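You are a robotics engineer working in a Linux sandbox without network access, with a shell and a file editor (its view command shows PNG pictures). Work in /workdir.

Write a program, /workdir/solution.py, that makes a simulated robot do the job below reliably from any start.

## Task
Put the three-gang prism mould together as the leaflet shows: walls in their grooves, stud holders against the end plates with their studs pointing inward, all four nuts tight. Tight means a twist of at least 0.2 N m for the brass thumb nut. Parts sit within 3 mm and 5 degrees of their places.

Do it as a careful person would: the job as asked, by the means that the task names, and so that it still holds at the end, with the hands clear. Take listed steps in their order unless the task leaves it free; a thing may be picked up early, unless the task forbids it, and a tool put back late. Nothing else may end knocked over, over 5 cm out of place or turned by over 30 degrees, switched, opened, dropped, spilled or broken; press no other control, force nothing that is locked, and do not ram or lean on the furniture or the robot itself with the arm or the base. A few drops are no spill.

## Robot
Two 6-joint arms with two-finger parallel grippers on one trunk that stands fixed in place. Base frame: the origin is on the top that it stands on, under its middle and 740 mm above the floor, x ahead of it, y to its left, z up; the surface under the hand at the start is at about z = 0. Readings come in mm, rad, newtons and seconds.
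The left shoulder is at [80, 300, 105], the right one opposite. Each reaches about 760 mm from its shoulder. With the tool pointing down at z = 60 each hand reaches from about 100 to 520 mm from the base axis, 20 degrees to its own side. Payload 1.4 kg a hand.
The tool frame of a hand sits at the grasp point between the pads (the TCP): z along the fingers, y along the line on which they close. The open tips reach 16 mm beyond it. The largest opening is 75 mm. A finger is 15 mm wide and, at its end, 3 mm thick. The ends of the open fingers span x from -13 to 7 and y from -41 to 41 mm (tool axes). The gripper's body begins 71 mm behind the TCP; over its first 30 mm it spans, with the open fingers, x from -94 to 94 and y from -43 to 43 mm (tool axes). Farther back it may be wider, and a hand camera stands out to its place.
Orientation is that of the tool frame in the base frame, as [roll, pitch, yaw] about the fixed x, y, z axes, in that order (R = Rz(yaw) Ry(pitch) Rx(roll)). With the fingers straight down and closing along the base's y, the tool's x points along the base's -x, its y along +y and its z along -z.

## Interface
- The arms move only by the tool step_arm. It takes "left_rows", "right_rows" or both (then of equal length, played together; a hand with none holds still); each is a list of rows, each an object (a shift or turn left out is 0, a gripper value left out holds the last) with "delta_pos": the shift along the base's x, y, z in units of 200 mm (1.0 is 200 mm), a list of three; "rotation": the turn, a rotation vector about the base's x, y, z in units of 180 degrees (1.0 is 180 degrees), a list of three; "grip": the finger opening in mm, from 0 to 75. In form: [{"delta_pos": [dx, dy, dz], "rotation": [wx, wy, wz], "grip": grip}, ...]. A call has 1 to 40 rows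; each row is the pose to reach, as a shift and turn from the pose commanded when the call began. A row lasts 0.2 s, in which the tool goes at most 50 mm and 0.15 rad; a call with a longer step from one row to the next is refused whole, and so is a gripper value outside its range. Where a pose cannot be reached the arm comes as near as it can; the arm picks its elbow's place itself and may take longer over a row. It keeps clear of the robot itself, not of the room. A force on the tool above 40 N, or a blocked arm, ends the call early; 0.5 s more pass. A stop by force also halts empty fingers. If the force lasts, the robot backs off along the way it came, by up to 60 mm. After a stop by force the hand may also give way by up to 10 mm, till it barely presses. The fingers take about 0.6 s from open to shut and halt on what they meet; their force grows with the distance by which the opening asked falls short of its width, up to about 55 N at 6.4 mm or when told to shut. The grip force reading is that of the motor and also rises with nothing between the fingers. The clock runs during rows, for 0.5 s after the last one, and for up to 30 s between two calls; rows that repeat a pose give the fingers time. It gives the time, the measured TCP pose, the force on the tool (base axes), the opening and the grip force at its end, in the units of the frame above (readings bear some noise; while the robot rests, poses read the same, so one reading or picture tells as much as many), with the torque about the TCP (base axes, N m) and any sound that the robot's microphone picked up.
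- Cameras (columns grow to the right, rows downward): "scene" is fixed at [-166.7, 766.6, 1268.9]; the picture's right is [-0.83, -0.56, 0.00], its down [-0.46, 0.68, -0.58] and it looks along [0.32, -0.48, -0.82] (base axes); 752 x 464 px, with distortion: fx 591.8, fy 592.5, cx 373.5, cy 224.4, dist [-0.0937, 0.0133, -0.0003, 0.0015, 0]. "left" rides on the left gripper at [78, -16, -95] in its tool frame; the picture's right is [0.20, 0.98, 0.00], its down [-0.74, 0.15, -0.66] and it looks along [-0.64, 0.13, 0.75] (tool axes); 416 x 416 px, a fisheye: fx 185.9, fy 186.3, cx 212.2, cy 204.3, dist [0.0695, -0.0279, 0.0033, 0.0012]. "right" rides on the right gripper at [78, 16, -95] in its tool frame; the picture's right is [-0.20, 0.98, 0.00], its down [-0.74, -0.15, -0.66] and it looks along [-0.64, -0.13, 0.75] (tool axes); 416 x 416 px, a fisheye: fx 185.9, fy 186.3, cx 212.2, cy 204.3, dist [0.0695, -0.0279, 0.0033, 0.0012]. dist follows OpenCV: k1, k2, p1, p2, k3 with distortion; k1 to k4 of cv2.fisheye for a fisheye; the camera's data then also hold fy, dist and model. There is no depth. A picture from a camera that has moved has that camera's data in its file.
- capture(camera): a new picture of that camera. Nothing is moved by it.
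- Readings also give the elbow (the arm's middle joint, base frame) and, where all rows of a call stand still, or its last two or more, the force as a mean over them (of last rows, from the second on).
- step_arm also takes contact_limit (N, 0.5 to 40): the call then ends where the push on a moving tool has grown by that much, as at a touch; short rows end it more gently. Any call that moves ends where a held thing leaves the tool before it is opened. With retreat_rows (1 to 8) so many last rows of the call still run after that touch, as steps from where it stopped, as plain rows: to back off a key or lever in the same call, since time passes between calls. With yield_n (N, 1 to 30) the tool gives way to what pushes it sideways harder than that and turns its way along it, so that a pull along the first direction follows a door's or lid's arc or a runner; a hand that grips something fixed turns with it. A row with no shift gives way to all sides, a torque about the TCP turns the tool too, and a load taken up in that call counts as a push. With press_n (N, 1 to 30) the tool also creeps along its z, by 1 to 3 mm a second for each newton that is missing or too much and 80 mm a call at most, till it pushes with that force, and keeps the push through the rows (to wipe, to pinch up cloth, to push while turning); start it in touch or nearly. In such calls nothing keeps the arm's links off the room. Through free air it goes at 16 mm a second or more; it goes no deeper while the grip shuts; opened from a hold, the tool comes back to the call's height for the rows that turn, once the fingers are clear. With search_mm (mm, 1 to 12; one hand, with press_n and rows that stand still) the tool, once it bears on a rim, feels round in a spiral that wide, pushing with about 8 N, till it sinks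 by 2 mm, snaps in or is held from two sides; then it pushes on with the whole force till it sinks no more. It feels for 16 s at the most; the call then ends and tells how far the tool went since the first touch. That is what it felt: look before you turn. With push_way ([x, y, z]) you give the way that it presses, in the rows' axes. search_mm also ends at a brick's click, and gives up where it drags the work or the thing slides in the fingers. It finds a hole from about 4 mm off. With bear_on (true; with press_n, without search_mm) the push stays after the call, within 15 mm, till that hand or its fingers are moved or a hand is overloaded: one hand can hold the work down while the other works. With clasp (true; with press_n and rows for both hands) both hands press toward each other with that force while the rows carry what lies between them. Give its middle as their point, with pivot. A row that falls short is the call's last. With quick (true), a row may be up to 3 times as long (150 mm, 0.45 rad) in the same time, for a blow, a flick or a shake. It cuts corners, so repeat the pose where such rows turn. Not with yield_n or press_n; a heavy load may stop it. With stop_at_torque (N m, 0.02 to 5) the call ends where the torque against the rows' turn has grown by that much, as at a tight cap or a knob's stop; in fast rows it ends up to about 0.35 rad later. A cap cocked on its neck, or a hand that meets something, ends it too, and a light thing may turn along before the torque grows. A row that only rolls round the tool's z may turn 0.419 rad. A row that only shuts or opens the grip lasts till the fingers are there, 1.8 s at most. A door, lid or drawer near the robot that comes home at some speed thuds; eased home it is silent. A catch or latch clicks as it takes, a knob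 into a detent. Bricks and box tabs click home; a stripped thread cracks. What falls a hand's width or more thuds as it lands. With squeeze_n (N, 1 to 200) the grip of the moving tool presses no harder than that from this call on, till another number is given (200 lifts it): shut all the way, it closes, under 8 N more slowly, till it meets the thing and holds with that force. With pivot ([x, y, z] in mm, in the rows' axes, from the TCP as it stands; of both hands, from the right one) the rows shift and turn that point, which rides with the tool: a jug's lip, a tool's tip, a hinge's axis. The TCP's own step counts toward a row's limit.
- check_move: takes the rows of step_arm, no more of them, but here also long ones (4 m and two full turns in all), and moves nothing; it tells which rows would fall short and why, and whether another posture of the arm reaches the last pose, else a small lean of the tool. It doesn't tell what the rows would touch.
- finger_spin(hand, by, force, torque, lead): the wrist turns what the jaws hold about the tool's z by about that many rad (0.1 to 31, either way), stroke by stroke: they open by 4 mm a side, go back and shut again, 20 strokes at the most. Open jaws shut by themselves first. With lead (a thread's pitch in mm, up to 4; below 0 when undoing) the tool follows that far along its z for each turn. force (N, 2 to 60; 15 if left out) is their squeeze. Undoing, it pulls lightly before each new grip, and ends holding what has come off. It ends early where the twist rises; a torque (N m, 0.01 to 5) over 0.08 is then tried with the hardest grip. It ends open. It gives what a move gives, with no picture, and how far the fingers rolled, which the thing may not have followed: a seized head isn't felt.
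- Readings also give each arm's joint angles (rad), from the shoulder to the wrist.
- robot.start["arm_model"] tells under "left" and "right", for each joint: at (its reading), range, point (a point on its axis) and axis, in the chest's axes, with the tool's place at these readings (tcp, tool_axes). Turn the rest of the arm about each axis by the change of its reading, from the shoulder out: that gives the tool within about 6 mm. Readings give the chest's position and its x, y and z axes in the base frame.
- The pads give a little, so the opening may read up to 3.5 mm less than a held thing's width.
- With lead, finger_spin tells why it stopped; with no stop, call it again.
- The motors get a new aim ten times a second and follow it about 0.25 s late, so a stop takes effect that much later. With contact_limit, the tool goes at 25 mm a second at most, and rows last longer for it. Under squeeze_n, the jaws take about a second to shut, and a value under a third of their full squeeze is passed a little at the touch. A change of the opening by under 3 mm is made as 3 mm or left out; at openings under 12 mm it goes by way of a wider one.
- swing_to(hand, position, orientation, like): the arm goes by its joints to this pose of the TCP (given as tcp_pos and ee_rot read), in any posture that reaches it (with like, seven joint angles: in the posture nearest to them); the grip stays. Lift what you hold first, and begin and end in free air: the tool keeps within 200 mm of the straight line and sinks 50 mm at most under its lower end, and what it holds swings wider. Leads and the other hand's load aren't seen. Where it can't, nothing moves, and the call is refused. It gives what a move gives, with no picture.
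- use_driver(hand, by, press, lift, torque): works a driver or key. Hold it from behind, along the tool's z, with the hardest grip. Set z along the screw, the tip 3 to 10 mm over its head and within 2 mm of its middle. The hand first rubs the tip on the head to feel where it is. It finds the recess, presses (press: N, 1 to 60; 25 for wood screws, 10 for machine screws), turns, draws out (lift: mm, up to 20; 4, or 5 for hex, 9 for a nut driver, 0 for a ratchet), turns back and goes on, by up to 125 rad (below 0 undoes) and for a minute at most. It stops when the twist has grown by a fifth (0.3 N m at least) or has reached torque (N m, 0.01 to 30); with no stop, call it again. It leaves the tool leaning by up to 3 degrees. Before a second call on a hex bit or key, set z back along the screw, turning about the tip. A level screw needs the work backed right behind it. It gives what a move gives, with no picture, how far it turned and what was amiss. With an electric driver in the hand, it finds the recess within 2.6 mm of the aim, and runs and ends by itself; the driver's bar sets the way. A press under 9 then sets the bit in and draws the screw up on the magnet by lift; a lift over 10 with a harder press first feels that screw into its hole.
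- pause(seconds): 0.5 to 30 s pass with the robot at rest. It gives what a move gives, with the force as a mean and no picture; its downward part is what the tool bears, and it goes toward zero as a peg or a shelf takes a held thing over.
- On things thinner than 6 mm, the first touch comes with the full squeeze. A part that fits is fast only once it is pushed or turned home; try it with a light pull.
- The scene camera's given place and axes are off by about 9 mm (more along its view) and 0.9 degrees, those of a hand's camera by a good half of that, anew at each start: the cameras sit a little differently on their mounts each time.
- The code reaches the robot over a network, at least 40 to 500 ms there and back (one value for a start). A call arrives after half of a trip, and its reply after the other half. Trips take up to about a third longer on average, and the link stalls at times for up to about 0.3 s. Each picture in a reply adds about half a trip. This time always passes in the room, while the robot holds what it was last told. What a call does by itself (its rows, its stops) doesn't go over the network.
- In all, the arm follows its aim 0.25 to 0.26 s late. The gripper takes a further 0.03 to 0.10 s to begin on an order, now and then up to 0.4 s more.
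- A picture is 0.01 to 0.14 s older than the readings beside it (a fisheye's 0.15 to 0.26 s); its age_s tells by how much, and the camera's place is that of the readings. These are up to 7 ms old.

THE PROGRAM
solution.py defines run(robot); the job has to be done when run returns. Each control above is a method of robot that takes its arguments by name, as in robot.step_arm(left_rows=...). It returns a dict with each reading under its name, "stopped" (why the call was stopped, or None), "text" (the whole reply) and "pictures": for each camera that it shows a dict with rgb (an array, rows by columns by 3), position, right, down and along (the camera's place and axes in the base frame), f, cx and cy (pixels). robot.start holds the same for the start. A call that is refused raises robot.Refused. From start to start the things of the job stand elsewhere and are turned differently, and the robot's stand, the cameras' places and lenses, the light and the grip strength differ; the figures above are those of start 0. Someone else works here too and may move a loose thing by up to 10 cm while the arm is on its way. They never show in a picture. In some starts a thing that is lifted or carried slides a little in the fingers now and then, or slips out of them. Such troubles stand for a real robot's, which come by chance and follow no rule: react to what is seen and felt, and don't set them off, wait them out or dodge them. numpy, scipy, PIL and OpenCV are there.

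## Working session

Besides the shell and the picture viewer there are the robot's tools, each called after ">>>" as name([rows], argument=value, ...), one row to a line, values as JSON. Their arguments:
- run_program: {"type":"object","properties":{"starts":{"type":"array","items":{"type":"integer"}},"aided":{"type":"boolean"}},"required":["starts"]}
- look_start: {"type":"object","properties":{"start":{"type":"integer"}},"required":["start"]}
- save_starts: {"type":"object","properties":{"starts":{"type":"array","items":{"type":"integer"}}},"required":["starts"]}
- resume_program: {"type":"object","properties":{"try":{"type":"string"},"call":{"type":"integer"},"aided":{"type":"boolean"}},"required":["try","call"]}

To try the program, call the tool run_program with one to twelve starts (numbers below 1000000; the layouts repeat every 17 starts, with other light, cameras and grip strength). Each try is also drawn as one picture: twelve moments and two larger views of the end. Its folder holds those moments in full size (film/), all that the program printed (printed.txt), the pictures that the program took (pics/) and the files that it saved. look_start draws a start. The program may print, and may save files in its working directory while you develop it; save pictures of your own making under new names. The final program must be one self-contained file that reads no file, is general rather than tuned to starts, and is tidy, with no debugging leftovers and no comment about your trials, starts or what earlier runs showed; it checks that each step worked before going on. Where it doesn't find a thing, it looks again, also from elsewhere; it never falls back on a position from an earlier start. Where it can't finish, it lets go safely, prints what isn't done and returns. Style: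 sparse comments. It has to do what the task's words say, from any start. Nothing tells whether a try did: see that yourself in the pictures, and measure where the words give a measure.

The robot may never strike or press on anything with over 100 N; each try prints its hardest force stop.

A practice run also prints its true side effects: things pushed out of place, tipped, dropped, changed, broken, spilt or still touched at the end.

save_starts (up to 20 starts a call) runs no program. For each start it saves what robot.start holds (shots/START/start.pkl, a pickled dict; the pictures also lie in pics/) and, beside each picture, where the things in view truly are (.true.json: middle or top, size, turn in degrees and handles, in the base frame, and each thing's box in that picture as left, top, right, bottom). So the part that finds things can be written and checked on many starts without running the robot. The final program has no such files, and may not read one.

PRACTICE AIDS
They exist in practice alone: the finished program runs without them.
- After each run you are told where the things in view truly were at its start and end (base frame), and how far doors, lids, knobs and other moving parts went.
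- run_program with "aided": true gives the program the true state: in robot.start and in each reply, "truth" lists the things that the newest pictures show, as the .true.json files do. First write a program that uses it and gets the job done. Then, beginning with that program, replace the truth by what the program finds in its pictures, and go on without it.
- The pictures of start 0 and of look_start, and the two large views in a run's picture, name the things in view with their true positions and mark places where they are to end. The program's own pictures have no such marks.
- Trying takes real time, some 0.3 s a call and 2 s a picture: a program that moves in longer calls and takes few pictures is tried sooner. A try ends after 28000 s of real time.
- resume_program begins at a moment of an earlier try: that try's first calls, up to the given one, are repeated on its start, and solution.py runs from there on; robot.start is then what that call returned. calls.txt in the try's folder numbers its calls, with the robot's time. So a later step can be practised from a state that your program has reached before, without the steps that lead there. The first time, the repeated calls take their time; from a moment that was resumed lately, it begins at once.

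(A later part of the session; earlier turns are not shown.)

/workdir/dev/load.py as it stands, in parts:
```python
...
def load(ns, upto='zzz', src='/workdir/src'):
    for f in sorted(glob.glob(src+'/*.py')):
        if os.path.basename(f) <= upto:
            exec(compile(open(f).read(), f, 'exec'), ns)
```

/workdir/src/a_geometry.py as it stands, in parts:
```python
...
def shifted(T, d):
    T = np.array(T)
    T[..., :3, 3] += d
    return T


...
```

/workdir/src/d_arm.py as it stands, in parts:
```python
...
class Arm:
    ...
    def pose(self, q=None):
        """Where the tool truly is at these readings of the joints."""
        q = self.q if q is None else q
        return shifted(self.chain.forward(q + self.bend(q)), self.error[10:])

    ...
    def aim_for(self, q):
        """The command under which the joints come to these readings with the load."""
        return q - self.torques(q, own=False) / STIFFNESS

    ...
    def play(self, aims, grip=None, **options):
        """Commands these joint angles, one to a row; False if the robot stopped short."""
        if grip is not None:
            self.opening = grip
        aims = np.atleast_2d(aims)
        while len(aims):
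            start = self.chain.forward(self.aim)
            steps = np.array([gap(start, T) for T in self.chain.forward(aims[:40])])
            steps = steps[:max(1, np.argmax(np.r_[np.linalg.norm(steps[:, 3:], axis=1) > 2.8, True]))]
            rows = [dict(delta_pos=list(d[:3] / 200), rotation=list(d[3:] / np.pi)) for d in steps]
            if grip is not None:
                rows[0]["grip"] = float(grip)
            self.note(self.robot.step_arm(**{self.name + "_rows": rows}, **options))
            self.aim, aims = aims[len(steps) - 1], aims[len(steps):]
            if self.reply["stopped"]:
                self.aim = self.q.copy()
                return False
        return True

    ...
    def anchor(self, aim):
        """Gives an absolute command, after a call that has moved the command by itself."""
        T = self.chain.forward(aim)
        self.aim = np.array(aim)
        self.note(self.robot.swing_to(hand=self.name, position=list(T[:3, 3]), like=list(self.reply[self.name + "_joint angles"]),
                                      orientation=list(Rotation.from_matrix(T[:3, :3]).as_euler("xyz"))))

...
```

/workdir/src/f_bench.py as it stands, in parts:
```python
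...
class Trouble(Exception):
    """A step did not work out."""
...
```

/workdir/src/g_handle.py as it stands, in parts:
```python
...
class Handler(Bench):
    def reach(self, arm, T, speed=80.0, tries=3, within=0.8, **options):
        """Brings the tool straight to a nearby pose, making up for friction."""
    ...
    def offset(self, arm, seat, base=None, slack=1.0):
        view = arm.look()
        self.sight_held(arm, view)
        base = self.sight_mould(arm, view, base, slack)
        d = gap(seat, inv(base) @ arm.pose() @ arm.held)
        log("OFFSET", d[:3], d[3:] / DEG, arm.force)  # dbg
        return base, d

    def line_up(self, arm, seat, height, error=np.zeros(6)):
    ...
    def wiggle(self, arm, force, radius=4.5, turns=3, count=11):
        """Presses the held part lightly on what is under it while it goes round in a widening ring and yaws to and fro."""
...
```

```bash
cd /workdir; cat src/e_plan.py src/f_bench.py
```

```text
# ---------------------------------------------------------------- room to move, grasps

def hand_balls(name, opening):
    """Centres and radii of balls that cover the hand, in the tool's frame."""
    levels = [(16.5, -5, 2.3), (11, -10, 3.3), (5, -16, 4.4), (-3, -23, 5.8), (-11, -30, 7.3), (-20, -38, 11), (-30, -46, 15),
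              (-40, -55, 19), (-50, -64, 23)]
    finger = [(x, t, z) for z, far, thick in levels for x in np.linspace(far, 6.4, int((6.4 - far) / 7) + 2) for t in (0, thick)]
    balls = [np.c_[finger_points(finger, side, opening), np.zeros(len(finger))] for side in (-1, 1)]
    y = camera_mount(name)[1, 3]
    body = [(x, y, -74, 18) for x in (-82, -60, -38, -14) for y in (-33, -11, 11, 33)]
    body += [(80, y, -100, 28), (50, 0.7 * y, -115, 18), (20, 0.4 * y, -125, 18), (-44, 0, -110, 42), (-44, 0, -155, 42), (-44, 0, -205, 62)]
    return np.vstack(balls + [body])


def part_balls(kind, radius):
    """Balls of this radius over a part's boxes."""
    grids = [np.stack(np.meshgrid(*[np.linspace(a, b, int((b - a) / 13) + 2) for a, b in box.T]), -1).reshape(-1, 3)
             for box in SHAPES[kind].boxes]
    points = np.vstack(grids)
    return np.c_[points, np.full(len(points), radius)]


def clearance(centres, radii, obstacles, floor=True):
    """For each set of balls in a batch, the least distance (up to 30 mm) to the table and the obstacles."""
    least = np.minimum((centres[..., 2] - radii).min(-1), 30) if floor else np.full(centres.shape[:-2], 30.0)
    flat, radii = centres.reshape(-1, 3), np.broadcast_to(radii, centres.shape[:-1]).ravel()
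    owner = np.repeat(np.arange(least.size), centres.shape[-2])
    least = np.array(least).ravel()
    low, high = flat.min(0) - 95, flat.max(0) + 95
    for boxes, T in obstacles:
        corners = apply(T, boxes.mean((0, 1))) + np.outer((-1, 1), np.abs(T[:3, :3]) @ np.ptp(boxes, axis=(0, 1)))
        if (corners[0] > high).any() or (corners[1] < low).any():
            continue
        local = apply(inv(T), flat)
        outside = np.maximum(boxes[:, 0].min(0) - local, local - boxes[:, 1].max(0)).max(1)
        near = np.flatnonzero(outside - radii < least[owner])
        d = np.maximum(boxes[:, 0] - local[near, None], local[near, None] - boxes[:, 1])
        distance = np.linalg.norm(np.maximum(d, 0), axis=-1) + np.minimum(d.max(-1), 0)
        np.minimum.at(least, owner[near], distance.min(1) - radii[near])
    return least.reshape(centres.shape[:-2])


def room_for(balls, poses, obstacles, floor=True):
    return clearance(apply(poses, balls[:, :3]), balls[:, 3], obstacles, floor)


def grasps(top, tips, tilts, shifts=(0,), yaws=(0,)):
    """Tool poses that close along an upright part's y with the fingertips at these heights, and what each costs."""
    corners = finger_points(FINGER_OUTLINE[1:4] + [(6.4, 0, 16.4)], 1, 0)
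    poses, costs = [], []
    for tip, yaw, tilt, shift in product(tips, yaws, tilts, shifts):
        R = rot(Y * tilt * DEG) @ DOWN
        pad = R @ (0, 0, 6 if tip < 15 else 11)
        poses.append(frame(turn=Z * yaw * DEG) @ frame((shift - pad[0], 0, tip - (corners @ R.T)[:, 2].min()), R))
        costs.append((tilt / 20) ** 2 + abs(shift) / 8 + (tip - tips[0]) / 6)
    sighted = apply(np.array(poses), camera_mount("left")[:3, 3])[:, 2] > top + 36
    return np.array(poses)[sighted], np.array(costs)[sighted]


class Kind:
    """How a kind of part is handled: its mass (kg), its width between the pads, how deep it goes into its seat,
    its grasps, and the turns (degrees) that leave it looking the same."""

    def __init__(self, mass, width, depth, holds, *turns):
        self.mass, self.width, self.depth = mass, width, depth
        self.grasps, self.costs = holds
        self.turns = np.array([np.eye(3)] + [rot(v * DEG) for v in turns])


TILTS = range(-42, 43, 6)
FLIPS = (180 * X, 180 * Y, 180 * Z)
KINDS = dict(end=Kind(0.70, 14, 58, grasps(40, (12, 21), TILTS, (0, -9, 9, -18, 18), (0, 180)), 180 * Y),
             wall=Kind(0.57, 10, 40, grasps(40, (12, 21), TILTS, (0, -9, 9, -18, 18)), *FLIPS),
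             holder=Kind(0.11, 8, 40, grasps(39, (28,), TILTS, (-5, 0, 5), (0, 180)), 90 * Y, 180 * Y, 270 * Y),
             bar=Kind(0.40, 30, 18, grasps(10, (2.5,), range(-24, 25, 6), (0, -8, 8)), *FLIPS),
             nut=Kind(0.07, 26, 8, grasps(16, (4,), range(-30, 31, 6)), *[a * Z for a in range(20, 360, 20)]))


def middle_of(kind):
    return np.array((0, 0, SHAPES[kind].boxes[0, 1, 2] / 2))


def twins(kind, pose):
    """The poses that look the same as this one and stand as nearly upright as any of them."""
    poses = np.array([pose @ frame(middle_of(kind), R) @ frame(-middle_of(kind)) for R in KINDS[kind].turns])
    return poses[poses[:, 2, 2] > poses[:, 2, 2].max() - 0.1]


def seats(kind):
    """The places of a kind of part, in the base plate's frame."""
    if kind == "end":
        return [flat_pose(s * STUD_X, 0, PLATE, s * np.pi / 2) for s in (1, -1)]
    if kind == "wall":
        return [flat_pose(0, y, PLATE, 0) for y in GROOVES]
    if kind == "holder":
        return [flat_pose(s * (STUD_X - 11), y, PLATE, s * np.pi / 2) for s in (1, -1) for y in BAYS]
    if kind == "bar":
        return [flat_pose(s * STUD_X, 0, PLATE + HEIGHT, np.pi / 2) for s in (1, -1)]
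    return [flat_pose(x, y, PLATE + HEIGHT + BAR, 0) for x in (STUD_X, -STUD_X) for y in (STUD_Y, -STUD_Y)]


def hold_costs(arm, tools, obstacles, lift, opening):
    """How awkward each of these tool poses is, also when lifted; infinite where it cannot be taken."""
    stack = np.stack([tools, shifted(tools, Z * lift)])
    room = arm.solve(stack)[1].min(0)
    costs = np.where(room > 0.04, 0.1 / np.maximum(room, 0.04), np.inf)
    good = np.isfinite(costs)
    if good.any() and obstacles is not None:
        clear = room_for(hand_balls(arm.name, opening), stack[:, good], obstacles).min(0)
        costs[good] += np.where(clear > 1.5, 3 / np.maximum(clear, 1.5), np.inf)
    return costs


# ---------------------------------------------------------------- the bench: what stands where, and how to get about

class Trouble(Exception):
    """A step did not work out."""


class Part:
    def __init__(self, kind, pose):
        self.kind, self.pose, self.shape = kind, pose, SHAPES[kind]
        self.seat = None


POSTS = np.array([[(-45, -45, 0), (45, 45, 900)]] + [box for y in (-300, 300) for box in (
    [(20, y - 45, 0), (110, y + 45, 150)], [(22, y - 102, 0), (98, y + 102, 20)])], float)
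ARM_SLACK = prior((2, 2, 1.5), 0.6)


class Bench:
    def __init__(self, robot):
        self.robot = robot
        self.arms = [Arm(robot, "left"), Arm(robot, "right")]
        self.parts = []
        self.base = None
        self.sightings = []
        self.rng = np.random.default_rng(0)

    def obstacles(self, *skip):
        return [(POSTS, np.eye(4))] + [(p.shape.boxes, p.pose) for p in self.parts if p not in skip]

    def scenery(self, *skip):
        return [(p.shape, p.pose) for p in self.parts if p not in skip]

    def mould(self):
        return [self.base] + [p for p in self.parts if p.seat is not None]

    def balls(self, arm):
        balls = hand_balls(arm.name, arm.opening)
        if arm.part:
            held = part_balls(arm.part.kind, 0)
            balls = np.vstack([balls, np.c_[apply(arm.held, held[:, :3]), held[:, 3]]])
        return balls

    def raised(self, arm, q, height):
        """A posture with the tool straight above where it is, or else with the arm lifted from the shoulder."""
        T = arm.pose(q)
        rise = max(0.0, height - T[2, 3])
        up, room = arm.solve(shifted(T, Z * rise))
        return up if room > 0.05 else q + np.eye(6)[1] * rise / arm.chain.jacobian(q)[2, 1]

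    def travel(self, arm, goal, speed=200.0):
        """Takes the hand to these joint readings on a way that keeps clear of everything."""
        for other in self.arms:
            if other is not arm and not other.parked:
                self.park(other)
        self.route(arm, goal, speed)

    def route(self, arm, goal, speed=200.0):
        start, balls, obstacles = arm.q, self.balls(arm), self.obstacles(arm.part)
        ways = [[start, goal]]
        for pull in (0, 0.5, 1):
            for height in (100, 130, 170) if pull == 0 else (130,):
                ups = [self.raised(arm, q, height) for q in (start, goal)]
                pulled = [q + pull * (arm.home - q) * (0, 1, 1, 1, 0, 0) for q in ups]
                ways.append([start, ups[0]] + (pulled if pull else []) + [ups[1], goal])
        ends = room_for(balls, arm.pose(np.array([start, goal])), obstacles)
        best = (-np.inf, None)
        for way in ways:
            path = np.vstack([np.linspace(a, b, 2 + int(np.abs(b - a).max() / 0.04)) for a, b in zip(way, way[1:])])
            poses = arm.pose(path)
            away = [np.linalg.norm(apply(poses, balls[::9, :3]) - apply(poses[i], balls[::9, :3]), axis=-1).max(-1) for i in (0, -1)]
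            need = np.minimum(18, np.minimum(*[end - 1.5 + 0.15 * d for end, d in zip(ends, away)]))
            spare = (room_for(balls, poses, obstacles) - need).min()
            best = max(best, (spare, way), key=lambda entry: entry[0])
            if spare > 0:
                break
        log("route", arm.name, len(best[1]), best[0])  # dbg
        if best[0] < -10:
            raise Trouble("no free way for the %s hand" % arm.name)
        arm.parked = False
        way = [q for q, before in zip(best[1][1:], best[1]) if np.abs(q - before).max() > 1e-3]
        for q in way:
            lead = arm.drag(q) * np.sign(q - arm.q) * (np.abs(q - arm.q) > 0.002)
            if not arm.glide(arm.aim_for(q) + lead, speed, rest=int(q is way[-1])):
                raise Trouble("the %s arm was stopped on its way" % arm.name)

    def park(self, arm):
        self.route(arm, arm.home)
        arm.parked = True

    def viewpoints(self, arm, target, distances, count=400, margin=25):
        """Random postures, clear of everything, in which the hand's camera has the target well in view."""
        rng, foot = self.rng, arm.chain.point[0]
        heading = np.arctan2(*(target - foot)[1::-1])
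        R = (axis_turns(Z, heading) @ axis_turns(Y, rng.uniform(-0.75, 0.2, count)) @ axis_turns(X, rng.normal(0, 0.2, count))
             @ axis_turns(Z, rng.uniform(-1.8, 1.8, count)) @ DOWN)
        ray = unit(np.c_[rng.normal(0, 0.15, count), rng.uniform(-0.75, -0.2, count), np.ones(count)])
        sight = apply(arm.mount, ray * rng.uniform(*distances, (count, 1)))
        tools = np.tile(np.eye(4), (count, 1, 1))
        tools[:, :3, :3], tools[:, :3, 3] = R, target - (R @ sight[..., None])[..., 0]
        q, room = arm.solve(tools)
        good = np.flatnonzero(room > 0.12)
        if len(good):
            good = good[room_for(self.balls(arm), tools[good], self.obstacles(arm.part)) >= margin]
        return q[good], tools[good]

    # ------------------------------------------------------------ calibration

    def find_mount(self, arm):
        """Where the camera sits on the hand, from the outline of the open fingers."""
        nominal = camera_mount(arm.name)
        view = View(self.robot.capture(camera=arm.name)["pictures"][arm.name])
        view.pose = nominal
        spread = joined(prior(3.5, 0.3), np.r_[6 * nominal[:3, 2], 0, 0, 0][:, None])
        for widen in (1, 2):
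            fit = Fit([view], [(finger_shape(arm.width), np.eye(4))], spread * np.repeat((widen, 1), 3)[:, None], (0, 0, 0), seek=8)
            log("mount", arm.name, fit.nudge[:3], fit.support)  # dbg
            if fit.support > 0.85:
                arm.mount = inv(fit.moved(np.eye(4))) @ nominal
                return True
        return False

    def sight_base(self, arm, spread):
        view, tool = arm.look(), arm.pose()
        fit = Fit([view], [(self.base.shape, self.base.pose)], spread, tool[:3, 3], self.scenery(self.base), seek=5)
        show("calib", view, fit)  # dbg
        if fit.support > 0.7 and fit.seen > 50:
            slack = arm.chain.jacobian(arm.q) * (0.0015, 0.0015, 0.002, 0.004, 0.004, 0.004)
            noise = 3 * np.linalg.inv(fit.info + np.linalg.inv(4 * spread @ spread.T)) + slack @ slack.T + prior(0.3, 0.1) ** 2
            self.sightings.append((arm, arm.q, inv(fit.moved(self.base.pose)) @ tool, np.linalg.inv(np.linalg.cholesky(noise))))
            self.adjust()

    def adjust(self):
        """The arms' errors and the base plate's place that best explain all sightings of the plate."""
        spread = np.r_[ERROR_SPREAD, ERROR_SPREAD, 30, 30, 0.1]
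        mean = np.r_[ERROR_MEAN, ERROR_MEAN, self.base.pose[:2, 3], yaw_of(self.base.pose)]
        state = np.r_[self.arms[0].error, self.arms[1].error, mean[26:]]
        for _ in range(3):
            rows, misses = [np.diag(1 / spread)], [(mean - state) / spread]
            for arm, q, tool, whiten in self.sightings:
                T = self.base.pose @ tool
                miss = whiten @ gap(arm.pose(q), T)
                slope = np.zeros((6, 29))
                first = 13 * self.arms.index(arm)
                slope[:, first:first + 13] = arm.error_slope(q)
                slope[:, 26:] = -about(np.eye(6)[:, [0, 1, 5]], self.base.pose[:3, 3], T[:3, 3])
                trust = 1 / np.sqrt(1 + miss @ miss / 30) if len(self.sightings) > 3 else 1
                rows.append(trust * whiten @ slope)
                misses.append(trust * miss)
            state = state + np.linalg.lstsq(np.vstack(rows) * spread, np.concatenate(misses), rcond=None)[0] * spread
            self.arms[0].error, self.arms[1].error = state[:13], state[13:26]
            self.base.pose = flat_pose(state[26], state[27], 0, state[28])
        log("adjust", np.array([np.linalg.norm(m) for m in misses[1:]]).round(1))  # dbg

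    def calibrate(self, arm, wanted=8):
        """Looks at the base plate from postures that tell most about the arm's errors."""
        known = np.eye(13)
        for attempt in range(2 * wanted):
            done = sum(s[0] is arm for s in self.sightings)
            if done >= wanted:
                break
            postures = self.viewpoints(arm, self.base.pose[:3, 3], (190, 300), margin=29)[0][:60]
            if not len(postures):
                continue
            slopes = [np.linalg.solve(prior(1, 0.3), arm.error_slope(q)) * ERROR_SPREAD for q in postures]
            gain = [np.linalg.slogdet(known + s.T @ s)[1] - 0.3 * np.abs(q - arm.q).max() for q, s in zip(postures, slopes)]
            best = int(np.argmax(gain))
            known += slopes[best].T @ slopes[best]
            self.travel(arm, postures[best])
            self.sight_base(arm, prior(10, 2.5) if done == 0 else prior(6, 1.8) if done < 3 else prior(3, 1))
        log("error", arm.name, arm.error[:10] * 1000, arm.error[10:], self.base.pose[:2, 3], yaw_of(self.base.pose) / DEG)  # dbg
        if sum(s[0] is arm for s in self.sightings) < wanted / 2:
            raise Trouble("the %s hand's camera does not make out the base plate" % arm.name)
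```

```bash
cd /workdir; cat src/g_handle.py; cat solution.py; for f in dev/pre.py dev/hooks.py dev/phys.py dev/viz.py dev/sheet.py dev/lg.sh dev/exp.py; do echo "#### $f"; cat $f; done
```

```text
# ---------------------------------------------------------------- taking hold and letting go

class Handler(Bench):
    def reach(self, arm, T, speed=80.0, tries=3, within=0.8, **options):
        """Brings the tool straight to a nearby pose, making up for friction."""
        goal = arm.solve(T)[0]
        lever = np.linalg.norm(arm.chain.jacobian(goal)[:3], axis=0) + 90
        for attempt in range(tries):
            miss = goal - arm.q
            way, drag = np.sign(miss), arm.drag(goal)
            off = np.abs(miss) * lever > within / 2
            if np.abs(miss * lever).max() < within:
                break
            if np.abs(miss * lever).max() > 12:
                path = arm.solve(np.array([blend(arm.pose(), T, t) for t in (0.25, 0.5, 0.75, 1)]))[0]
                arm.glide(arm.aim_for(path) + 0.9 * drag * way * off, speed, rest=1, **options)
            else:
                lag = (arm.aim - arm.aim_for(arm.q)) * way
                arm.play([arm.aim + off * (miss + way * np.where(lag > 0.6 * drag, 0, 0.9 * drag - lag))] * 2, **options)
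            d = gap(arm.pose(), T)  # dbg
            log("  reach", d[:3], d[3:] / DEG, ((goal - arm.q) * 1000).round(1), ((arm.aim - arm.aim_for(arm.q)) * 1000).round())  # dbg
            if arm.reply["stopped"]:
                break
        return gap(arm.pose(), T)

    def sight(self, arm, part, shift, turn):
        """A resting part's pose as this arm sees it, or None if it is not where it was thought to be."""
        view, centre = arm.look(), part.pose[:3, 3]
        spread = joined(about(ARM_SLACK, arm.pose()[:3, 3], centre), prior((shift, shift, 0), (0, 0, turn)))
        fit = Fit([view], [(part.shape, part.pose)], spread, centre, self.scenery(part), seek=4)
        show("sight " + part.kind, view, fit)  # dbg
        log("sight", part.kind, fit.nudge[:3], fit.nudge[3:] / DEG, fit.support, fit.seen)  # dbg
        if fit.support < 0.6 or fit.seen < 15:
            return None
        part.pose = nudged(part.pose, fit.nudge * (1, 1, 0, 0, 0, 1))
        return fit.moved(nudged(part.pose, -fit.nudge * (1, 1, 0, 0, 0, 1)))

    def pick(self, arm, part, grasp):
        K = KINDS[part.kind]
        over = Z * (part.shape.boxes[:, 1, 2].max() - grasp[2, 3] + 27)
        spare = room_for(hand_balls(arm.name, K.width + 8), (part.pose @ grasp)[None], self.obstacles(part), False)[0]
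        arm.grip(K.width + 8 + 2 * np.clip(spare - 3, 0, 8), 1)
        self.travel(arm, arm.solve(shifted(part.pose @ grasp, over + 12 * Z))[0])
        seen = self.sight(arm, part, 6, 3)
        self.reach(arm, shifted(seen @ grasp, over), tries=1)
        seen = self.sight(arm, part, 1.5, 1)
        self.reach(arm, seen @ grasp, within=1.5)
        seen = self.sight(arm, part, 1, 1)
        log("before closing", gap(arm.pose(), seen @ grasp)[:3])  # dbg
        arm.grip(0, 4)
        log("closed", arm.width, arm.reply[arm.name + "_grasp_force"])  # dbg
        arm.part, arm.held = part, inv(arm.pose()) @ seen
        arm.load = (K.mass, apply(arm.held, part.shape.boxes.mean((0, 1))))
        self.reach(arm, shifted(arm.pose(), 25 * Z), 50, tries=1)
        self.sight_held(arm, arm.look())

    def sight_held(self, arm, view):
        part, tool = arm.part, arm.pose()
        R = np.kron(np.eye(2), tool[:3, :3])
        fit = Fit([view], [(part.shape, tool @ arm.held)], R @ prior((2, 1.2, 2), (0.6, 1.5, 0.6)), tool[:3, 3])
        arm.held = inv(tool) @ fit.moved(tool @ arm.held)
        d = R.T @ fit.nudge  # dbg
        log("held", d[:3], d[3:] / DEG, fit.support, fit.seen, "at", arm.held[:3, 3])  # dbg
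        show("held " + part.kind, view, fit)  # dbg
        return fit

    def sight_mould(self, arm, view, last=None, slack=1.0):
        """The base plate's pose as this arm sees it."""
        tool = arm.pose()
        move = np.eye(4) if last is None else last @ inv(self.base.pose)
        held = [(arm.part.shape, tool @ arm.held)] if arm.part else []
        fit = Fit([view], [(p.shape, move @ p.pose) for p in self.mould()], slack * ARM_SLACK, tool[:3, 3],
                  self.scenery(arm.part, *self.mould()) + held)
        log("mould", fit.nudge[:3], fit.nudge[3:] / DEG, fit.support, fit.seen)  # dbg
        show("mould", view, fit)  # dbg
        return fit.moved(move @ self.base.pose)

    def offset(self, arm, seat, base=None, slack=1.0):
        view = arm.look()
        self.sight_held(arm, view)
        base = self.sight_mould(arm, view, base, slack)
        d = gap(seat, inv(base) @ arm.pose() @ arm.held)
        log("OFFSET", d[:3], d[3:] / DEG, arm.force)  # dbg
        return base, d

    def line_up(self, arm, seat, height, error=np.zeros(6)):
        self.travel(arm, arm.solve(shifted(self.base.pose @ seat, Z * (height + 18)) @ inv(arm.held))[0], 150)
        base, d = self.offset(arm, seat)
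        J = arm.chain.jacobian(arm.q)
        side = np.array([1, np.sign(J[2, 1]), np.sign(J[2, 2]), -np.sign(J[2, 2]) * np.sign(J[3:, 2] @ J[3:, 3]),
                         -np.sign(J[:2, 0] @ J[:2, 4]), -np.sign(J[5, 0] * J[5, 5])])
        lag = -side * arm.drag(arm.q)
        for attempt in range(5):
            goal = arm.solve(base @ nudged(shifted(seat, Z * (height + (3.5 if attempt else 10))), error) @ inv(arm.held))[0]
            stroke = side * (2 * arm.drag(goal) + 0.013)
            arm.play([arm.aim_for(goal) + lag + stroke * t for t in (1, 1, 0.6, 0.3, 0.1, 0, 0)])
            base, d = self.offset(arm, seat, base, 0.5)
            if d[2] > height + 1.5 or not attempt:
                lag = arm.aim - arm.aim_for(arm.q)
            log("   lag", lag * 1000)  # dbg
            d -= error
            if np.linalg.norm(d[:2]) + 80 * abs(d[5]) < 1.2 and d[2] < height + 7 and np.abs(d[3:5]).max() < 0.012:
                break
        return base, d

    def wiggle(self, arm, force, radius=4.5, turns=3, count=11):
        """Presses the held part lightly on what is under it while it goes round in a widening ring and yaws to and fro."""
        J = arm.chain.jacobian(arm.q)
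        t = np.r_[np.zeros(3), np.linspace(0, 1, count * turns), 1]
        size = np.where(t % 1 > 0, 0.5 + 0.5 * t, 0)
        phase = 2 * np.pi * turns * t
        d = size[:, None] * np.c_[radius * np.cos(phase), radius * np.sin(phase), np.zeros((len(t), 3)), 0.016 * np.sin(1.4 * phase)]
        arm.play([arm.chain.inverse(nudged(arm.chain.forward(arm.aim), row))[0] for row in d], press_n=force, push_way=[0, 0, -1])
        log("force", arm.force, arm.reply.get(arm.name + "_mean force"))  # dbg
        arm.anchor(arm.q)

    def let_go(self, arm, spare=10):
        part = arm.part
        arm.part, arm.load = None, (0.0, np.zeros(3))
        arm.grip(arm.width + spare, 3)
        self.reach(arm, shifted(arm.pose(), Z * (part.shape.boxes[:, 1, 2].max() - inv(arm.held)[2, 3] + 32)), tries=1)

    def set_down(self, arm, pose):
        part = arm.part
        self.travel(arm, arm.solve(shifted(pose, 14 * Z) @ inv(arm.held))[0], 150)
        self.sight_held(arm, arm.look())
        self.reach(arm, shifted(pose, 4 * Z) @ inv(arm.held), tries=2)
        arm.press(3, rows=8)
        T = arm.pose() @ arm.held
        log("set down", gap(pose, T))  # dbg
        part.pose = flat_pose(T[0, 3], T[1, 3], pose[2, 3], yaw_of(T))
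        self.let_go(arm)

    # ------------------------------------------------------------ choosing arms and grasps

    def holds(self, part, pose, lift, opening):
        """For each arm, the cost of each grasp of the part at this pose, and the twin of the pose that it takes."""
        K, poses = KINDS[part.kind], twins(part.kind, pose)
        costs = np.array([hold_costs(arm, poses[:, None] @ K.grasps, self.obstacles(part), lift, opening) for arm in self.arms])
        return costs.min(1) + K.costs / 2, poses[costs.argmin(1)]

    def spots(self, part):
        """Free places to stand a part on the table or on the bare base plate."""
        poses = [flat_pose(x, y, 0, yaw * DEG) for x in range(140, 480, 30) for y in range(-420, 421, 30) for yaw in range(0, 360, 20)]
        if part.kind == "end":
            poses += [self.base.pose @ flat_pose(x, 0, PLATE, yaw * DEG) for x in (-30, 0, 30) for yaw in (70, 90, 110, 250, 270, 290)]
        poses = np.array(poses)
        corners = part_balls(part.kind, 0)
        corners = corners[corners[:, 2] == 0][::2]
        room = np.concatenate([room_for(corners, chunk, self.obstacles(part, self.base), False) for chunk in np.array_split(poses, 20)])
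        off_plate = room_for(corners, poses, [(self.base.shape.boxes, self.base.pose)], False)
        return poses[(room > 20) & ((off_plate > 20) | (poses[:, 2, 3] > 0))]

    def plan(self, part, seat):
        """The next move of a part towards its seat: (cost, arm, pose as grasped, grasp, where it goes, whether that is the seat)."""
        K = KINDS[part.kind]
        here, starts = self.holds(part, part.pose, 30, K.width + 8)
        there, goals = self.holds(part, self.base.pose @ seat, K.depth + 10, K.width + 5)
        there += 2 * K.costs
        a, g = np.unravel_index(np.argmin(here + there), here.shape)
        best = (here[a, g] + there[a, g], self.arms[a], starts[a, g], K.grasps[g], goals[a, g], True)
        if best[0] < 5 or not np.isfinite(here.min() + there.min()):
            return best
        spots = self.spots(part)
        legs = [[(a, g) for a in (0, 1) for g in np.argsort(costs[a])[:6] if np.isfinite(costs[a, g])] for costs in (here, there)]

        def via(poses, obstacles):
            return [np.array([costs[a, g] + hold_costs(self.arms[a], poses @ K.grasps[g], obstacles, 30, K.width + 8) for a, g in leg])
                    for costs, leg in zip((here, there), legs)]

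        spots = spots[np.argsort(sum(c.min(0) for c in via(spots, None)))[:40]]
        first, second = via(spots, self.obstacles(part))
        costs = first.min(0) + second.min(0) + 5
        if not len(costs) or costs.min() >= best[0]:
            return best
        s = np.argmin(costs)
        a, g = legs[0][np.argmin(first[:, s])]
        return costs[s], self.arms[a], starts[a, g], K.grasps[g], spots[s], False
exec(open('/workdir/dev/phys.py').read())
def run(robot):
    b = resume(Handler, robot, '015_start0', 302); a = b.arms[0]
    b.parts = [p for p in b.parts if not (p.kind == 'wall' and p.seat is not None and p.seat[1, 3] < 0)]
    S = seats('wall')[3]
    if (inv(b.base.pose) @ a.pose() @ a.held)[0, 0] < 0: S = S @ frame(turn=Z * np.pi)
    d = [0, 0, 40]
    for e in [(0, 0, 0), (1.2, 0, 0), (-1.2, 0, 0), (0, 1.2, 0), (0, -1.2, 0), (0, 0, .7), (1, -1, -.5), (2, 0, 0), (0, 2, 0), (-2, -2, 0)]:
        b.reach(a, shifted(a.pose(), (58 - d[2]) * Z), tries=1)
        B, d = b.line_up(a, S, 40, np.array([e[0], e[1], 0, 0, 0, e[2] * DEG]))
        b.wiggle(a, 1.5)
        B, d = b.offset(a, S, B); log('RESULT', e, d[2] - 40, a.held[:3, 3], rotvec(a.held[:3, :3] @ DOWN) / DEG)
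#### dev/pre.py
import os; os.environ["OMP_NUM_THREADS"]=os.environ["OPENBLAS_NUM_THREADS"]="1"
import sys,pickle,time,glob,json; sys.path.insert(0,'/workdir/dev')
from load import load; load(globals())
exec(open('/workdir/dev/viz.py').read())
np.set_printoptions(precision=2,suppress=True,linewidth=200)
def nominal(n):
    s=1 if n=='right' else -1
    al=unit(np.array([-.643,-.133*s,.7545])); ri=unit(np.array([-.203*s,.979,0])); ri=unit(ri-al*(al@ri))
    return frame((78,16*s,-95),np.stack([ri,np.cross(al,ri),al],1))
def readpose(o,n): return frame(o[n+'_tcp_pos'],Rotation.from_euler('xyz',o[n+'_ee_rot']).as_matrix())
def fit_mount(pics,n):
    p=dict(pics[0]); p['rgb']=np.mean([q['rgb'] for q in pics],0); v=View(p); v.pose=nominal(n)
    f=Fit([v],[(finger_shape(75),np.eye(4))],prior(4.5,.3),(0,0,0),seek=6)
    return inv(f.moved(np.eye(4)))@nominal(n),f
#### dev/hooks.py
# development hooks: logging, annotated pictures, checkpoints
import os, pickle, time, re
cv2.setNumThreads(1)
np.set_printoptions(precision=2, suppress=True, linewidth=200, legacy='1.25')
DEV = dict(calls=0, t=0.0, n=0, t0=time.time(), trace=[])
def fmt(a): return '%.2f' % a if isinstance(a, (float, np.floating)) else str(a)
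def log(*a):
    with open('log.txt', 'a') as f: print('[%d %.0fs]' % (DEV['calls'], DEV['t']), *map(fmt, a), file=f)
def pack(view):
    d = {k: v for k, v in vars(view).items() if k not in ('image', 'fields', 'rgb', 'mask', 'clear', 'cache')}
    d['rgb'] = cv2.imencode('.png', view.rgb)[1]; d['mask'] = cv2.imencode('.png', view.mask)[1]; d['clear'] = cv2.imencode('.png', view.clear)[1]; return d
def unpack(d):
    v = View.__new__(View); vars(v).update(d); v.rgb = cv2.imdecode(d['rgb'], 1); v.mask = cv2.imdecode(d['mask'], 0); v.clear = cv2.imdecode(d.get('clear', d['mask']), 0); v.hand = d.get('hand', [])
    v.image = v.rgb.astype(np.float32); v.fields = {}; v.cache = {}; return v
def show(tag, view, *fits, parts=(), **extra):
    os.makedirs('dbg', exist_ok=True); DEV['n'] += 1
    name = 'dbg/%04d_%s' % (DEV['calls'], tag.replace(' ', '_'))
    while os.path.exists(name + '.jpg'): name += '+'
    im = up(view.rgb, 2)
    for f in fits:
        for k, e in enumerate(f.edges):
            if e.view is view: draw_fit(im, f, 2, k)
    draw_parts(im, view, list(parts), 2)
    label(im, name[4:] + ' ' + ' '.join('%.2f/%d' % (f.support, f.seen) for f in fits))
    cv2.imwrite(name + '.jpg', im, [cv2.IMWRITE_JPEG_QUALITY, 88])
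    pickle.dump(dict(view=pack(view), fits=[dict(f.args, nudge=f.nudge) for f in fits], **extra), open(name + '.pkl', 'wb'))
_fit_init = Fit.__init__
def _init(self, views, parts, spread, pivot, others=(), **kw):
    _fit_init(self, views, parts, spread, pivot, others, **kw)
    name = lambda s: next((k for k, v in SHAPES.items() if v is s), None)
    self.args = dict(parts=[(name(s), T) for s, T in parts], spread=spread, pivot=pivot, others=[(name(s), T) for s, T in others], kw=kw)
Fit.__init__ = _init
class Spy:
    def __init__(s, robot): s._r = robot; s.start = robot.start; s.Refused = robot.Refused
    def __getattr__(s, k):
        f = getattr(s._r, k)
        def call(**kw):
            o = f(**kw); DEV['calls'] += 1; DEV['t'] = o.get('t', DEV['t'])
            if o.get('truth'): DEV['truth'] = o['truth']
            if o.get('stopped'): log('STOPPED', o['stopped'])
            extra = [l for l in o.get('text', '').split('\n') if l and not re.match(r'(t:|left_|right_|chest |left joints|right joints|truth|picture|\[image)', l)]
            if extra and k != 'capture': log('TEXT', ' | '.join(extra)[:600])
            return o
        return call
def checkpoint(job):
    r = job.robot; job.robot = None
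    for a in job.arms: a.robot = None
    import copy
    state = dict(calls=DEV['calls'], arms=[{k: v for k, v in vars(a).items() if k not in ('chain', 'part', 'reply')} for a in job.arms],
                 holds=[job.parts.index(a.part) if a.part else None for a in job.arms],
                 parts=[{k: v for k, v in vars(p).items() if k != 'shape'} for p in job.parts],
                 model=DEV['model'], rest={k: v for k, v in vars(job).items() if k not in ('robot', 'arms', 'parts', 'base', 'sightings', 'views')})
    os.makedirs('ckpt', exist_ok=True); pickle.dump(state, open('ckpt/%d.pkl' % DEV['calls'], 'wb'))
    job.robot = r
    for a in job.arms: a.robot = r
    log('CHECKPOINT', DEV['calls'])
def restore(cls, robot, path):
    st = pickle.load(open(path, 'rb')); robot.start = dict(robot.start, **st['model']); DEV['model'] = st['model']
    job = cls(robot); DEV['calls'] = st['calls']; vars(job).update(st['rest'])
    for d in st['parts']:
        p = Part(d['kind'], d['pose']); vars(p).update(d); job.parts.append(p)
    job.base = [p for p in job.parts if p.kind == 'base'][0]
    for a, d, h in zip(job.arms, st['arms'], st['holds']):
        vars(a).update(d); a.robot = robot; a.part = None if h is None else job.parts[h]
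    return job
def remember(robot): DEV['model'] = {k: v for k, v in robot.start.items() if k not in ('pictures', 'truth', 'text')}
def truth_world(job, things):
    for k, T, t in truth_parts(things):
        if k == 'base' and T[1, 0] < 0: T = T @ frame(turn=Z * np.pi)
        job.parts.append(Part(k, T))
    job.base = [p for p in job.parts if p.kind == 'base'][0]
    job.parts.append(Part('leaflet', job.base.pose @ frame((0, -125, 0), Z * np.pi) @ frame(turn=X * 60 * DEG) @ frame((0, 150, 0))))

def resume(cls, robot, run, call):
    b = restore(cls, Spy(robot), '/workdir/runs/%s/ckpt/%d.pkl' % (run, call))
    for a in b.arms: a.note(robot.start)
    return b
def refit(path, k=0, **kw):
    d = pickle.load(open(path, 'rb')); v = unpack(d['view']); f = d['fits'][k]; S = lambda l: [(SHAPES[n], T) for n, T in l]
    return v, Fit([v], S(f['parts']), f['spread'], f['pivot'], S(f['others']), **dict(f['kw'], **kw)), d
def offline(cls, run, call):
    class R: start = pickle.load(open('/workdir/shots/0/start.pkl', 'rb')); Refused = Exception
    globals()['log'] = lambda *a: print(*map(fmt, a))
    return restore(cls, R(), '/workdir/runs/%s/ckpt/%d.pkl' % (run, call))
#### dev/phys.py
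exec(open('/workdir/dev/pre.py').read())
exec(open('/workdir/dev/hooks.py').read())

def finish(b, a, S, B):
    a.press(8, 4)
    B, d = b.offset(a, S, B)
    p = a.part
    if d[2] > 4 or abs(d[3:5]).max() > 0.04: checkpoint(b); return False
    p.seat = S; p.pose = b.base.pose @ S
    b.let_go(a); checkpoint(b); return True

def bring(b, kind, S):
    while True:
        t0 = time.time()
        c, a, start, g, goal, final, p = min([b.plan(p, S) + (p,) for p in b.parts if p.kind == kind and p.seat is None], key=lambda e: e[0])
        log('PLAN', kind, c, a.name, p.pose[:3, 3], g[:3, 2], goal[:3, 3], final, time.time() - t0)
        assert np.isfinite(c)
        p.pose = start; b.pick(a, p, g)
        if a.width < 3 or a.reply['stopped']:
            a.part, a.load = None, (0.0, np.zeros(3)); a.anchor(a.q); b.reach(a, shifted(a.pose(), 40 * Z), tries=1); continue
        if final: return a, inv(b.base.pose) @ goal
        b.set_down(a, goal)
#### dev/viz.py
def up(rgb,S,gamma=0.8):
    im=(255*(rgb/255.)**gamma).astype(np.uint8)
    return cv2.resize(im,None,fx=S,fy=S,interpolation=cv2.INTER_CUBIC)[...,::-1].copy()
def dots(im,uv,S,col,r=1):
    for p in uv: cv2.circle(im,(int(((p[0]+.5)*S-.5)*16),int(((p[1]+.5)*S-.5)*16)),int(r*16),col,-1,cv2.LINE_AA,4)
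def draw_fit(im,f,S,k=0,r=1):
    if not f.seen: return
    n=[len(e.uv) for e in f.edges]; a=sum(n[:k]); e=f.edges[k]; h=f.hit[a:a+n[k]]
    dots(im,e.uv[h>.5],S,(0,255,0),r); dots(im,e.uv[h<=.5],S,(0,0,255),r)
def draw_parts(im,view,parts,S,col=(0,255,255),others=(),r=1):
    if parts: dots(im,Edges(view,parts,others,np.zeros(3)).uv,S,col,r)
def label(im,t,y=14): cv2.putText(im,str(t),(2,y),0,.45,(0,255,255),1,cv2.LINE_AA); return im
def tile(ims,cols,out):
    h=max(i.shape[0] for i in ims); w=max(i.shape[1] for i in ims)
    W=np.zeros((h*((len(ims)+cols-1)//cols),w*min(cols,len(ims)),3),np.uint8)
    for k,i in enumerate(ims): W[k//cols*h:k//cols*h+i.shape[0],k%cols*w:k%cols*w+i.shape[1]]=i
    cv2.imwrite(out,W)
KIND={'studded base plate':'base','grooved end plate':'end','mould wall':'wall','brass stud holder':'holder','blue clamp bar':'bar','brass thumb nut':'nut'}
def truth_parts(things):
    out=[]
    for t in things:
        k=KIND.get(t['name']); 
        if k is None: continue
        x,y,z=t['centre']; yaw=t['yaw']*DEG; z0=t['foot_top_z'][0]
        if k in('bar','holder'): yaw-=np.pi/2
        if k=='end': yaw+=np.pi/2
        T=flat_pose(x,y,z0,yaw)
        if k=='holder': T=T@frame((0,-7.5,0))
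        out.append((k,T,t))
    return out
def rectify(view,T,xr,yr,z,res,grid=5):
    xs=np.arange(*xr,res); ys=np.arange(*yr,res)[::-1]
    P=np.stack([*np.meshgrid(xs,ys),np.full((len(ys),len(xs)),z)],-1)
    uv=view.pixels(apply(T,P)).astype(np.float32)
    im=up(cv2.remap(view.rgb,uv,None,cv2.INTER_CUBIC),1)
    if grid:
        for x in np.arange(np.ceil(xr[0]/grid)*grid,xr[1],grid):
            for y in np.arange(np.ceil(yr[0]/grid)*grid,yr[1],grid):
                cv2.circle(im,(int(round((x-xs[0])/res)),int(round((ys[0]-y)/res))),1,(0,0,255) if x==0 or y==0 else (0,255,255),-1)
    return im
#### dev/sheet.py
import sys,glob,cv2,numpy as np
# usage: sheet.py run cols scale pattern...   (crop with CROP=y0,y1,x0,x1)
import os
run,cols,sc=sys.argv[1],int(sys.argv[2]),float(sys.argv[3]); fs=[]
for p in sys.argv[4:]: fs+=sorted(glob.glob(f'/workdir/runs/{run}/dbg/{p}*.jpg'))
y0,y1,x0,x1=map(int,os.environ.get('CROP','0,600,0,832').split(','))
ims=[]
for f in fs:
    im=cv2.imread(f); t=im[:18,:420].copy(); im=im[y0:y1,x0:x1].copy(); im[:18,:min(420,im.shape[1])]=t[:,:im.shape[1]]; ims.append(cv2.resize(im,None,fx=sc,fy=sc,interpolation=cv2.INTER_AREA if sc<1 else cv2.INTER_CUBIC))
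h=max(i.shape[0] for i in ims); w=max(i.shape[1] for i in ims)
W=np.zeros((h*((len(ims)+cols-1)//cols),w*min(cols,len(ims)),3),np.uint8)
for k,i in enumerate(ims): W[k//cols*h:k//cols*h+i.shape[0],k%cols*w:k%cols*w+i.shape[1]]=i
cv2.imwrite('/workdir/tmp/a.png',W); print(len(ims))
#### dev/lg.sh
#!/bin/bash
# newest run's log, filtered: lg.sh [egrep -v pattern]
d=$(ls -d /workdir/runs/* | tail -1); echo $d; grep -Ev "${1:-^$}" $d/log.txt | cut -c1-${W:-170}
#### dev/exp.py
# helpers for experiments (executed in the namespace of the source pieces)
import pickle, time
np.set_printoptions(precision=2, suppress=True, linewidth=200)
DOWN = np.diag([-1., 1, -1])
LOG = []
class XArm:
    def __init__(s, robot, name):
        s.r, s.n = robot, name
        s.chain = Chain(robot.start['arm_model'][name], frame((0, 0, 105)))
        s.take(robot.start); s.cmd = s.read.copy()
    def take(s, o):
        s.o = o
        s.read = frame(o[s.n+'_tcp_pos'], Rotation.from_euler('xyz', o[s.n+'_ee_rot']).as_matrix())
        s.q = s.chain.inverse(s.read)[0]
    def rows(s, poses, grip=None, **kw):
        for i in range(0, len(poses), 20):
            rows = []
            for P in poses[i:i+20]:
                d = gap(s.cmd, P); r = dict(delta_pos=list(d[:3]/200), rotation=list(d[3:]/np.pi))
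                if grip is not None: r['grip'] = grip
                rows.append(r)
            o = s.r.step_arm(**{s.n+'_rows': rows}, **kw)
            s.cmd = poses[i:i+20][-1]; s.take(o)
            LOG.append(dict(kind='go', arm=s.n, cmd=s.cmd, o={k: v for k, v in o.items() if k != 'pictures'}))
            if o['stopped']: print('STOPPED', o['stopped']); break
        return o
    def joint(s, T, grip=None):
        q0, q1 = s.chain.inverse(s.cmd)[0], s.chain.inverse(T)[0]
        n = 1
        while True:
            P = s.chain.forward(np.linspace(q0, q1, n+1))
            g = np.array([gap(a, b) for a, b in zip(P, P[1:])])
            if np.linalg.norm(g[:, :3], axis=1).max() < 40 and np.linalg.norm(g[:, 3:], axis=1).max() < 0.14: break
            n += 1
        return s.rows(list(P[1:]), grip)
    def line(s, T, grip=None, step=30, **kw):
        d = gap(s.cmd, T); n = int(max(1, np.ceil(np.linalg.norm(d[:3])/step), np.ceil(np.linalg.norm(d[3:])/0.12)))
        return s.rows([blend(s.cmd, T, (i+1)/n) for i in range(n)], grip, **kw)
    def cap(s, cam=None, tag=''):
        o = s.r.capture(camera=cam or s.n)
        LOG.append(dict(kind='cap', arm=s.n, cam=cam or s.n, cmd=s.cmd, o=s.o, pic=o['pictures'][cam or s.n], tag=tag, truth=o.get('truth')))
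        return o['pictures'][cam or s.n]
def save_log(robot):
    pickle.dump(dict(start=robot.start, log=LOG), open('log.pkl', 'wb'))
```

View /workdir/start0/pics/000_scene.png

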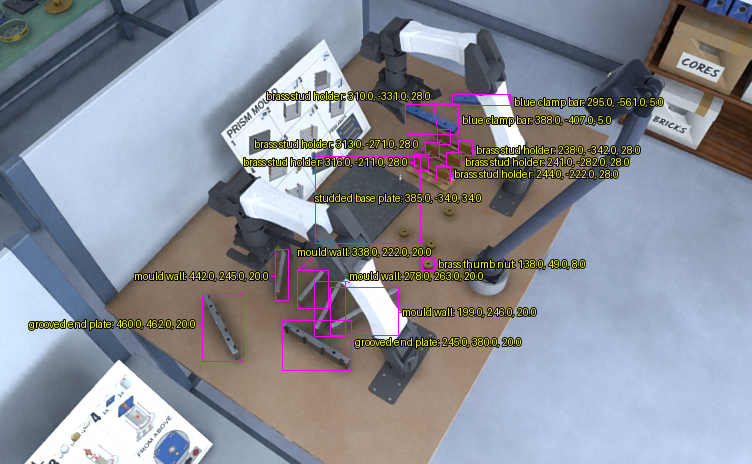

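```bash
cd /workdir; ls runs; ls tmp | head -50; ls shots/0 shots/0/pics; cat shots/0/pics/*scene*.true.json | head -c 2500
```

```text
002_start12
003_start0
004_start0
004_start2
004_start5
004_start8
005_start5
006_start0
006_start8
007_start0
008_start0
009_start0
010_start0
011_start0
012_start0
013_start0
014_start0
015_start0
016_start0
017_start0
018_start0
019_start0
a.png
b.png
c.png
cal.pkl
cal.py
cal2.py
cal3.py
f.py
fing.pkl
fing.py
fing2.py
g.py
k.py
k2.py
leaf.py
leaf2.py
leaf3.py
ov.py
reach.py
scenes.pkl
scenes0.png
scenes1.png
scenes2.png
t1.py
t2.py
t3.py
v.py
shots/0:
pics
start.pkl

shots/0/pics:
000_left.json
000_left.png
000_left.true.json
000_right.json
000_right.png
000_right.true.json
000_scene.json
000_scene.png
000_scene.true.json
{"time_s": 0.0, "things": [{"name": "studded base plate", "centre": [385.0, -34.0, 34.0], "size": [250.0, 200.0, 68.0], "yaw": -96.0, "tilt": 0, "foot_top_z": [0.0, 68.0], "box": [315, 156, 420, 243]}, {"name": "grooved end plate", "centre": [460.0, 462.0, 20.0], "size": [14.0, 176.0, 40.0], "yaw": 65.0, "tilt": 0, "foot_top_z": [0.0, 40.0], "box": [202, 293, 241, 361]}, {"name": "grooved end plate", "centre": [245.0, 380.0, 20.0], "size": [14.0, 176.0, 40.0], "yaw": -90.0, "tilt": 0, "foot_top_z": [0.0, 40.0], "box": [282, 320, 351, 370]}, {"name": "mould wall", "centre": [199.0, 246.0, 20.0], "size": [183.0, 10.0, 40.0], "yaw": -115.0, "tilt": 0, "foot_top_z": [0.0, 40.0], "box": [330, 287, 398, 335]}, {"name": "mould wall", "centre": [278.0, 263.0, 20.0], "size": [183.0, 10.0, 40.0], "yaw": -80.0, "tilt": 0, "foot_top_z": [0.0, 40.0], "box": [314, 281, 345, 336]}, {"name": "mould wall", "centre": [338.0, 222.0, 20.0], "size": [183.0, 10.0, 40.0], "yaw": -91.0, "tilt": 0, "foot_top_z": [0.0, 40.0], "box": [297, 270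, 328, 308]}, {"name": "mould wall", "centre": [442.0, 245.0, 20.0], "size": [183.0, 10.0, 40.0], "yaw": 120.0, "tilt": 0, "foot_top_z": [0.0, 40.0], "box": [275, 249, 288, 300]}, {"name": "brass stud holder", "centre": [244.0, -222.0, 28.0], "size": [23.0, 39.0, 39.0], "yaw": -93.0, "tilt": 0, "foot_top_z": [8.0, 47.0], "box": [436, 166, 450, 181]}, {"name": "brass stud holder", "centre": [241.0, -282.0, 28.0], "size": [23.0, 39.0, 39.0], "yaw": -93.0, "tilt": 0, "foot_top_z": [8.0, 47.0], "box": [446, 152, 461, 167]}, {"name": "brass stud holder", "centre": [238.0, -342.0, 28.0], "size": [23.0, 39.0, 39.0], "yaw": -93.0, "tilt": 0, "foot_top_z": [8.0, 47.0], "box": [458, 140, 472, 155]}, {"name": "brass stud holder", "centre": [316.0, -211.0, 28.0], "size": [23.0, 39.0, 39.0], "yaw": 87.0, "tilt": 0, "foot_top_z": [8.0, 47.0], "box": [414, 154, 428, 170]}, {"name": "brass stud holder", "centre": [313.0, -271.0, 28.0], "size": [23.0, 39.0, 39.0], "yaw": 87.0, "tilt": 0, "foot_top_z": [8.0, 47.0], "box": [425, 142, 439, 157]}, {"name": "brass stud holder", "centre": [310.0, -331.0, 28.0], "size": [23.0, 39.0, 39.0], "yaw": 87.0, "tilt": 0, "foot_top_z": [8.0, 47.0], "box": [437, 129, 450, 144]}, {"name": "blue clamp bar", "centre": [388.0, -407.0, 5.0], "size": [30.0, 176.0, 10.0], "yaw": -91.0, "tilt": 0, "foot_top_z": [0.0, 10.0], "box": [405, 104, 458, 134]}, {"name": "blue clamp bar", "centre": [295.0, -561.0, 5.0], "size": [30.0, 176.0, 10
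```

```bash
cd /workdir; python - <<'E'
import re
p='src/d_arm.py'; s=open(p).read()
s=s.replace('''            if self.reply["stopped"]:
                self.aim = self.q.copy()
                return False
''','''            if self.reply["stopped"]:
                self.anchor(self.aim_for(self.q))
                return False
''')
open(p,'w').write(s)
p='src/g_handle.py'; s=open(p).read()
s=s.replace('''    def let_go(self''','''    def insert(self, arm, seat):
        depth = KINDS[arm.part.kind].depth
        for attempt in range(5):
            base, d = self.line_up(arm, seat, depth)
            for push in range(3):
                self.wiggle(arm, 1.5)
                before, (base, d) = min(d[2], depth), self.offset(arm, seat, base)
                log("RESULT", arm.part.kind, attempt, push, d[:3], d[3:] / DEG)  # dbg
                if d[2] < 3 and np.abs(d[3:5]).max() < 2.5 * DEG:
                    return base
                if d[2] > before - 3:
                    break
                self.reach(arm, base @ shifted(seat, Z * (d[2] + 3)) @ inv(arm.held), tries=1)
            self.reach(arm, shifted(arm.pose(), Z * (depth + 18 - d[2])), 50, tries=1)
        raise Trouble("the %s does not go in" % arm.part.kind)

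    def let_go(self''')
open(p,'w').write(s)
E
grep -n "nut" shots/0/pics/*.true.json | head -c 100; python - <<'E'
import json
for c in ('scene','left','right'):
    for t in json.load(open('/workdir/shots/0/pics/000_%s.true.json'%c))['things']:
        if 'nut' in t['name']: print(c,t)
E
cat runs/012_start0/solution.py 2>/dev/null | head -30; ls runs/012_start0; tail -5 runs/012_start0/printed.txt
```

```text
shots/0/pics/000_left.true.json:1:{"time_s": 0.0, "things": [{"name": "studded base plate", "centre"scene {'name': 'brass thumb nut', 'centre': [138.0, 49.0, 8.0], 'size': [26.0, 26.0, 16.0], 'yaw': 83.0, 'tilt': 0, 'foot_top_z': [0.0, 16.0], 'box': [422, 258, 434, 270]}
left {'name': 'brass thumb nut', 'centre': [138.0, 49.0, 8.0], 'size': [26.0, 26.0, 16.0], 'yaw': 83.0, 'tilt': 0, 'foot_top_z': [0.0, 16.0]}
right {'name': 'brass thumb nut', 'centre': [138.0, 49.0, 8.0], 'size': [26.0, 26.0, 16.0], 'yaw': 83.0, 'tilt': 0, 'foot_top_z': [0.0, 16.0]}
exec(open('/workdir/dev/phys.py').read())
def run(robot):
    b = resume(Handler, robot, '007_start0', 100); a = b.arms[0]
    H = [p.pose for p in b.parts if p.kind == 'holder']; c = np.mean([T[:3, 3] for T in H], 0)
    b.parts.append(Part('rack', flat_pose(c[0], c[1], 0, -3 * DEG)))
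    finish(b, a, seats('end')[0], None)
    for kind, S in [('end', seats('end')[1])] + [('wall', s) for s in seats('wall')]:
        a, S = bring(b, kind, S); B = b.line_up(a, S, KINDS[kind].depth); checkpoint(b)
        if not finish(b, a, S, B): return
calls.txt
ckpt
dbg
film
film.png
log.txt
pics
printed.txt
solution.py
  File "solution.py", line 8, in run
    a, S = bring(b, kind, S); B = b.line_up(a, S, KINDS[kind].depth); checkpoint(b)
           ~~~~~^^^^^^^^^^^^
  File "<string>", line 17, in bring
AssertionError
```

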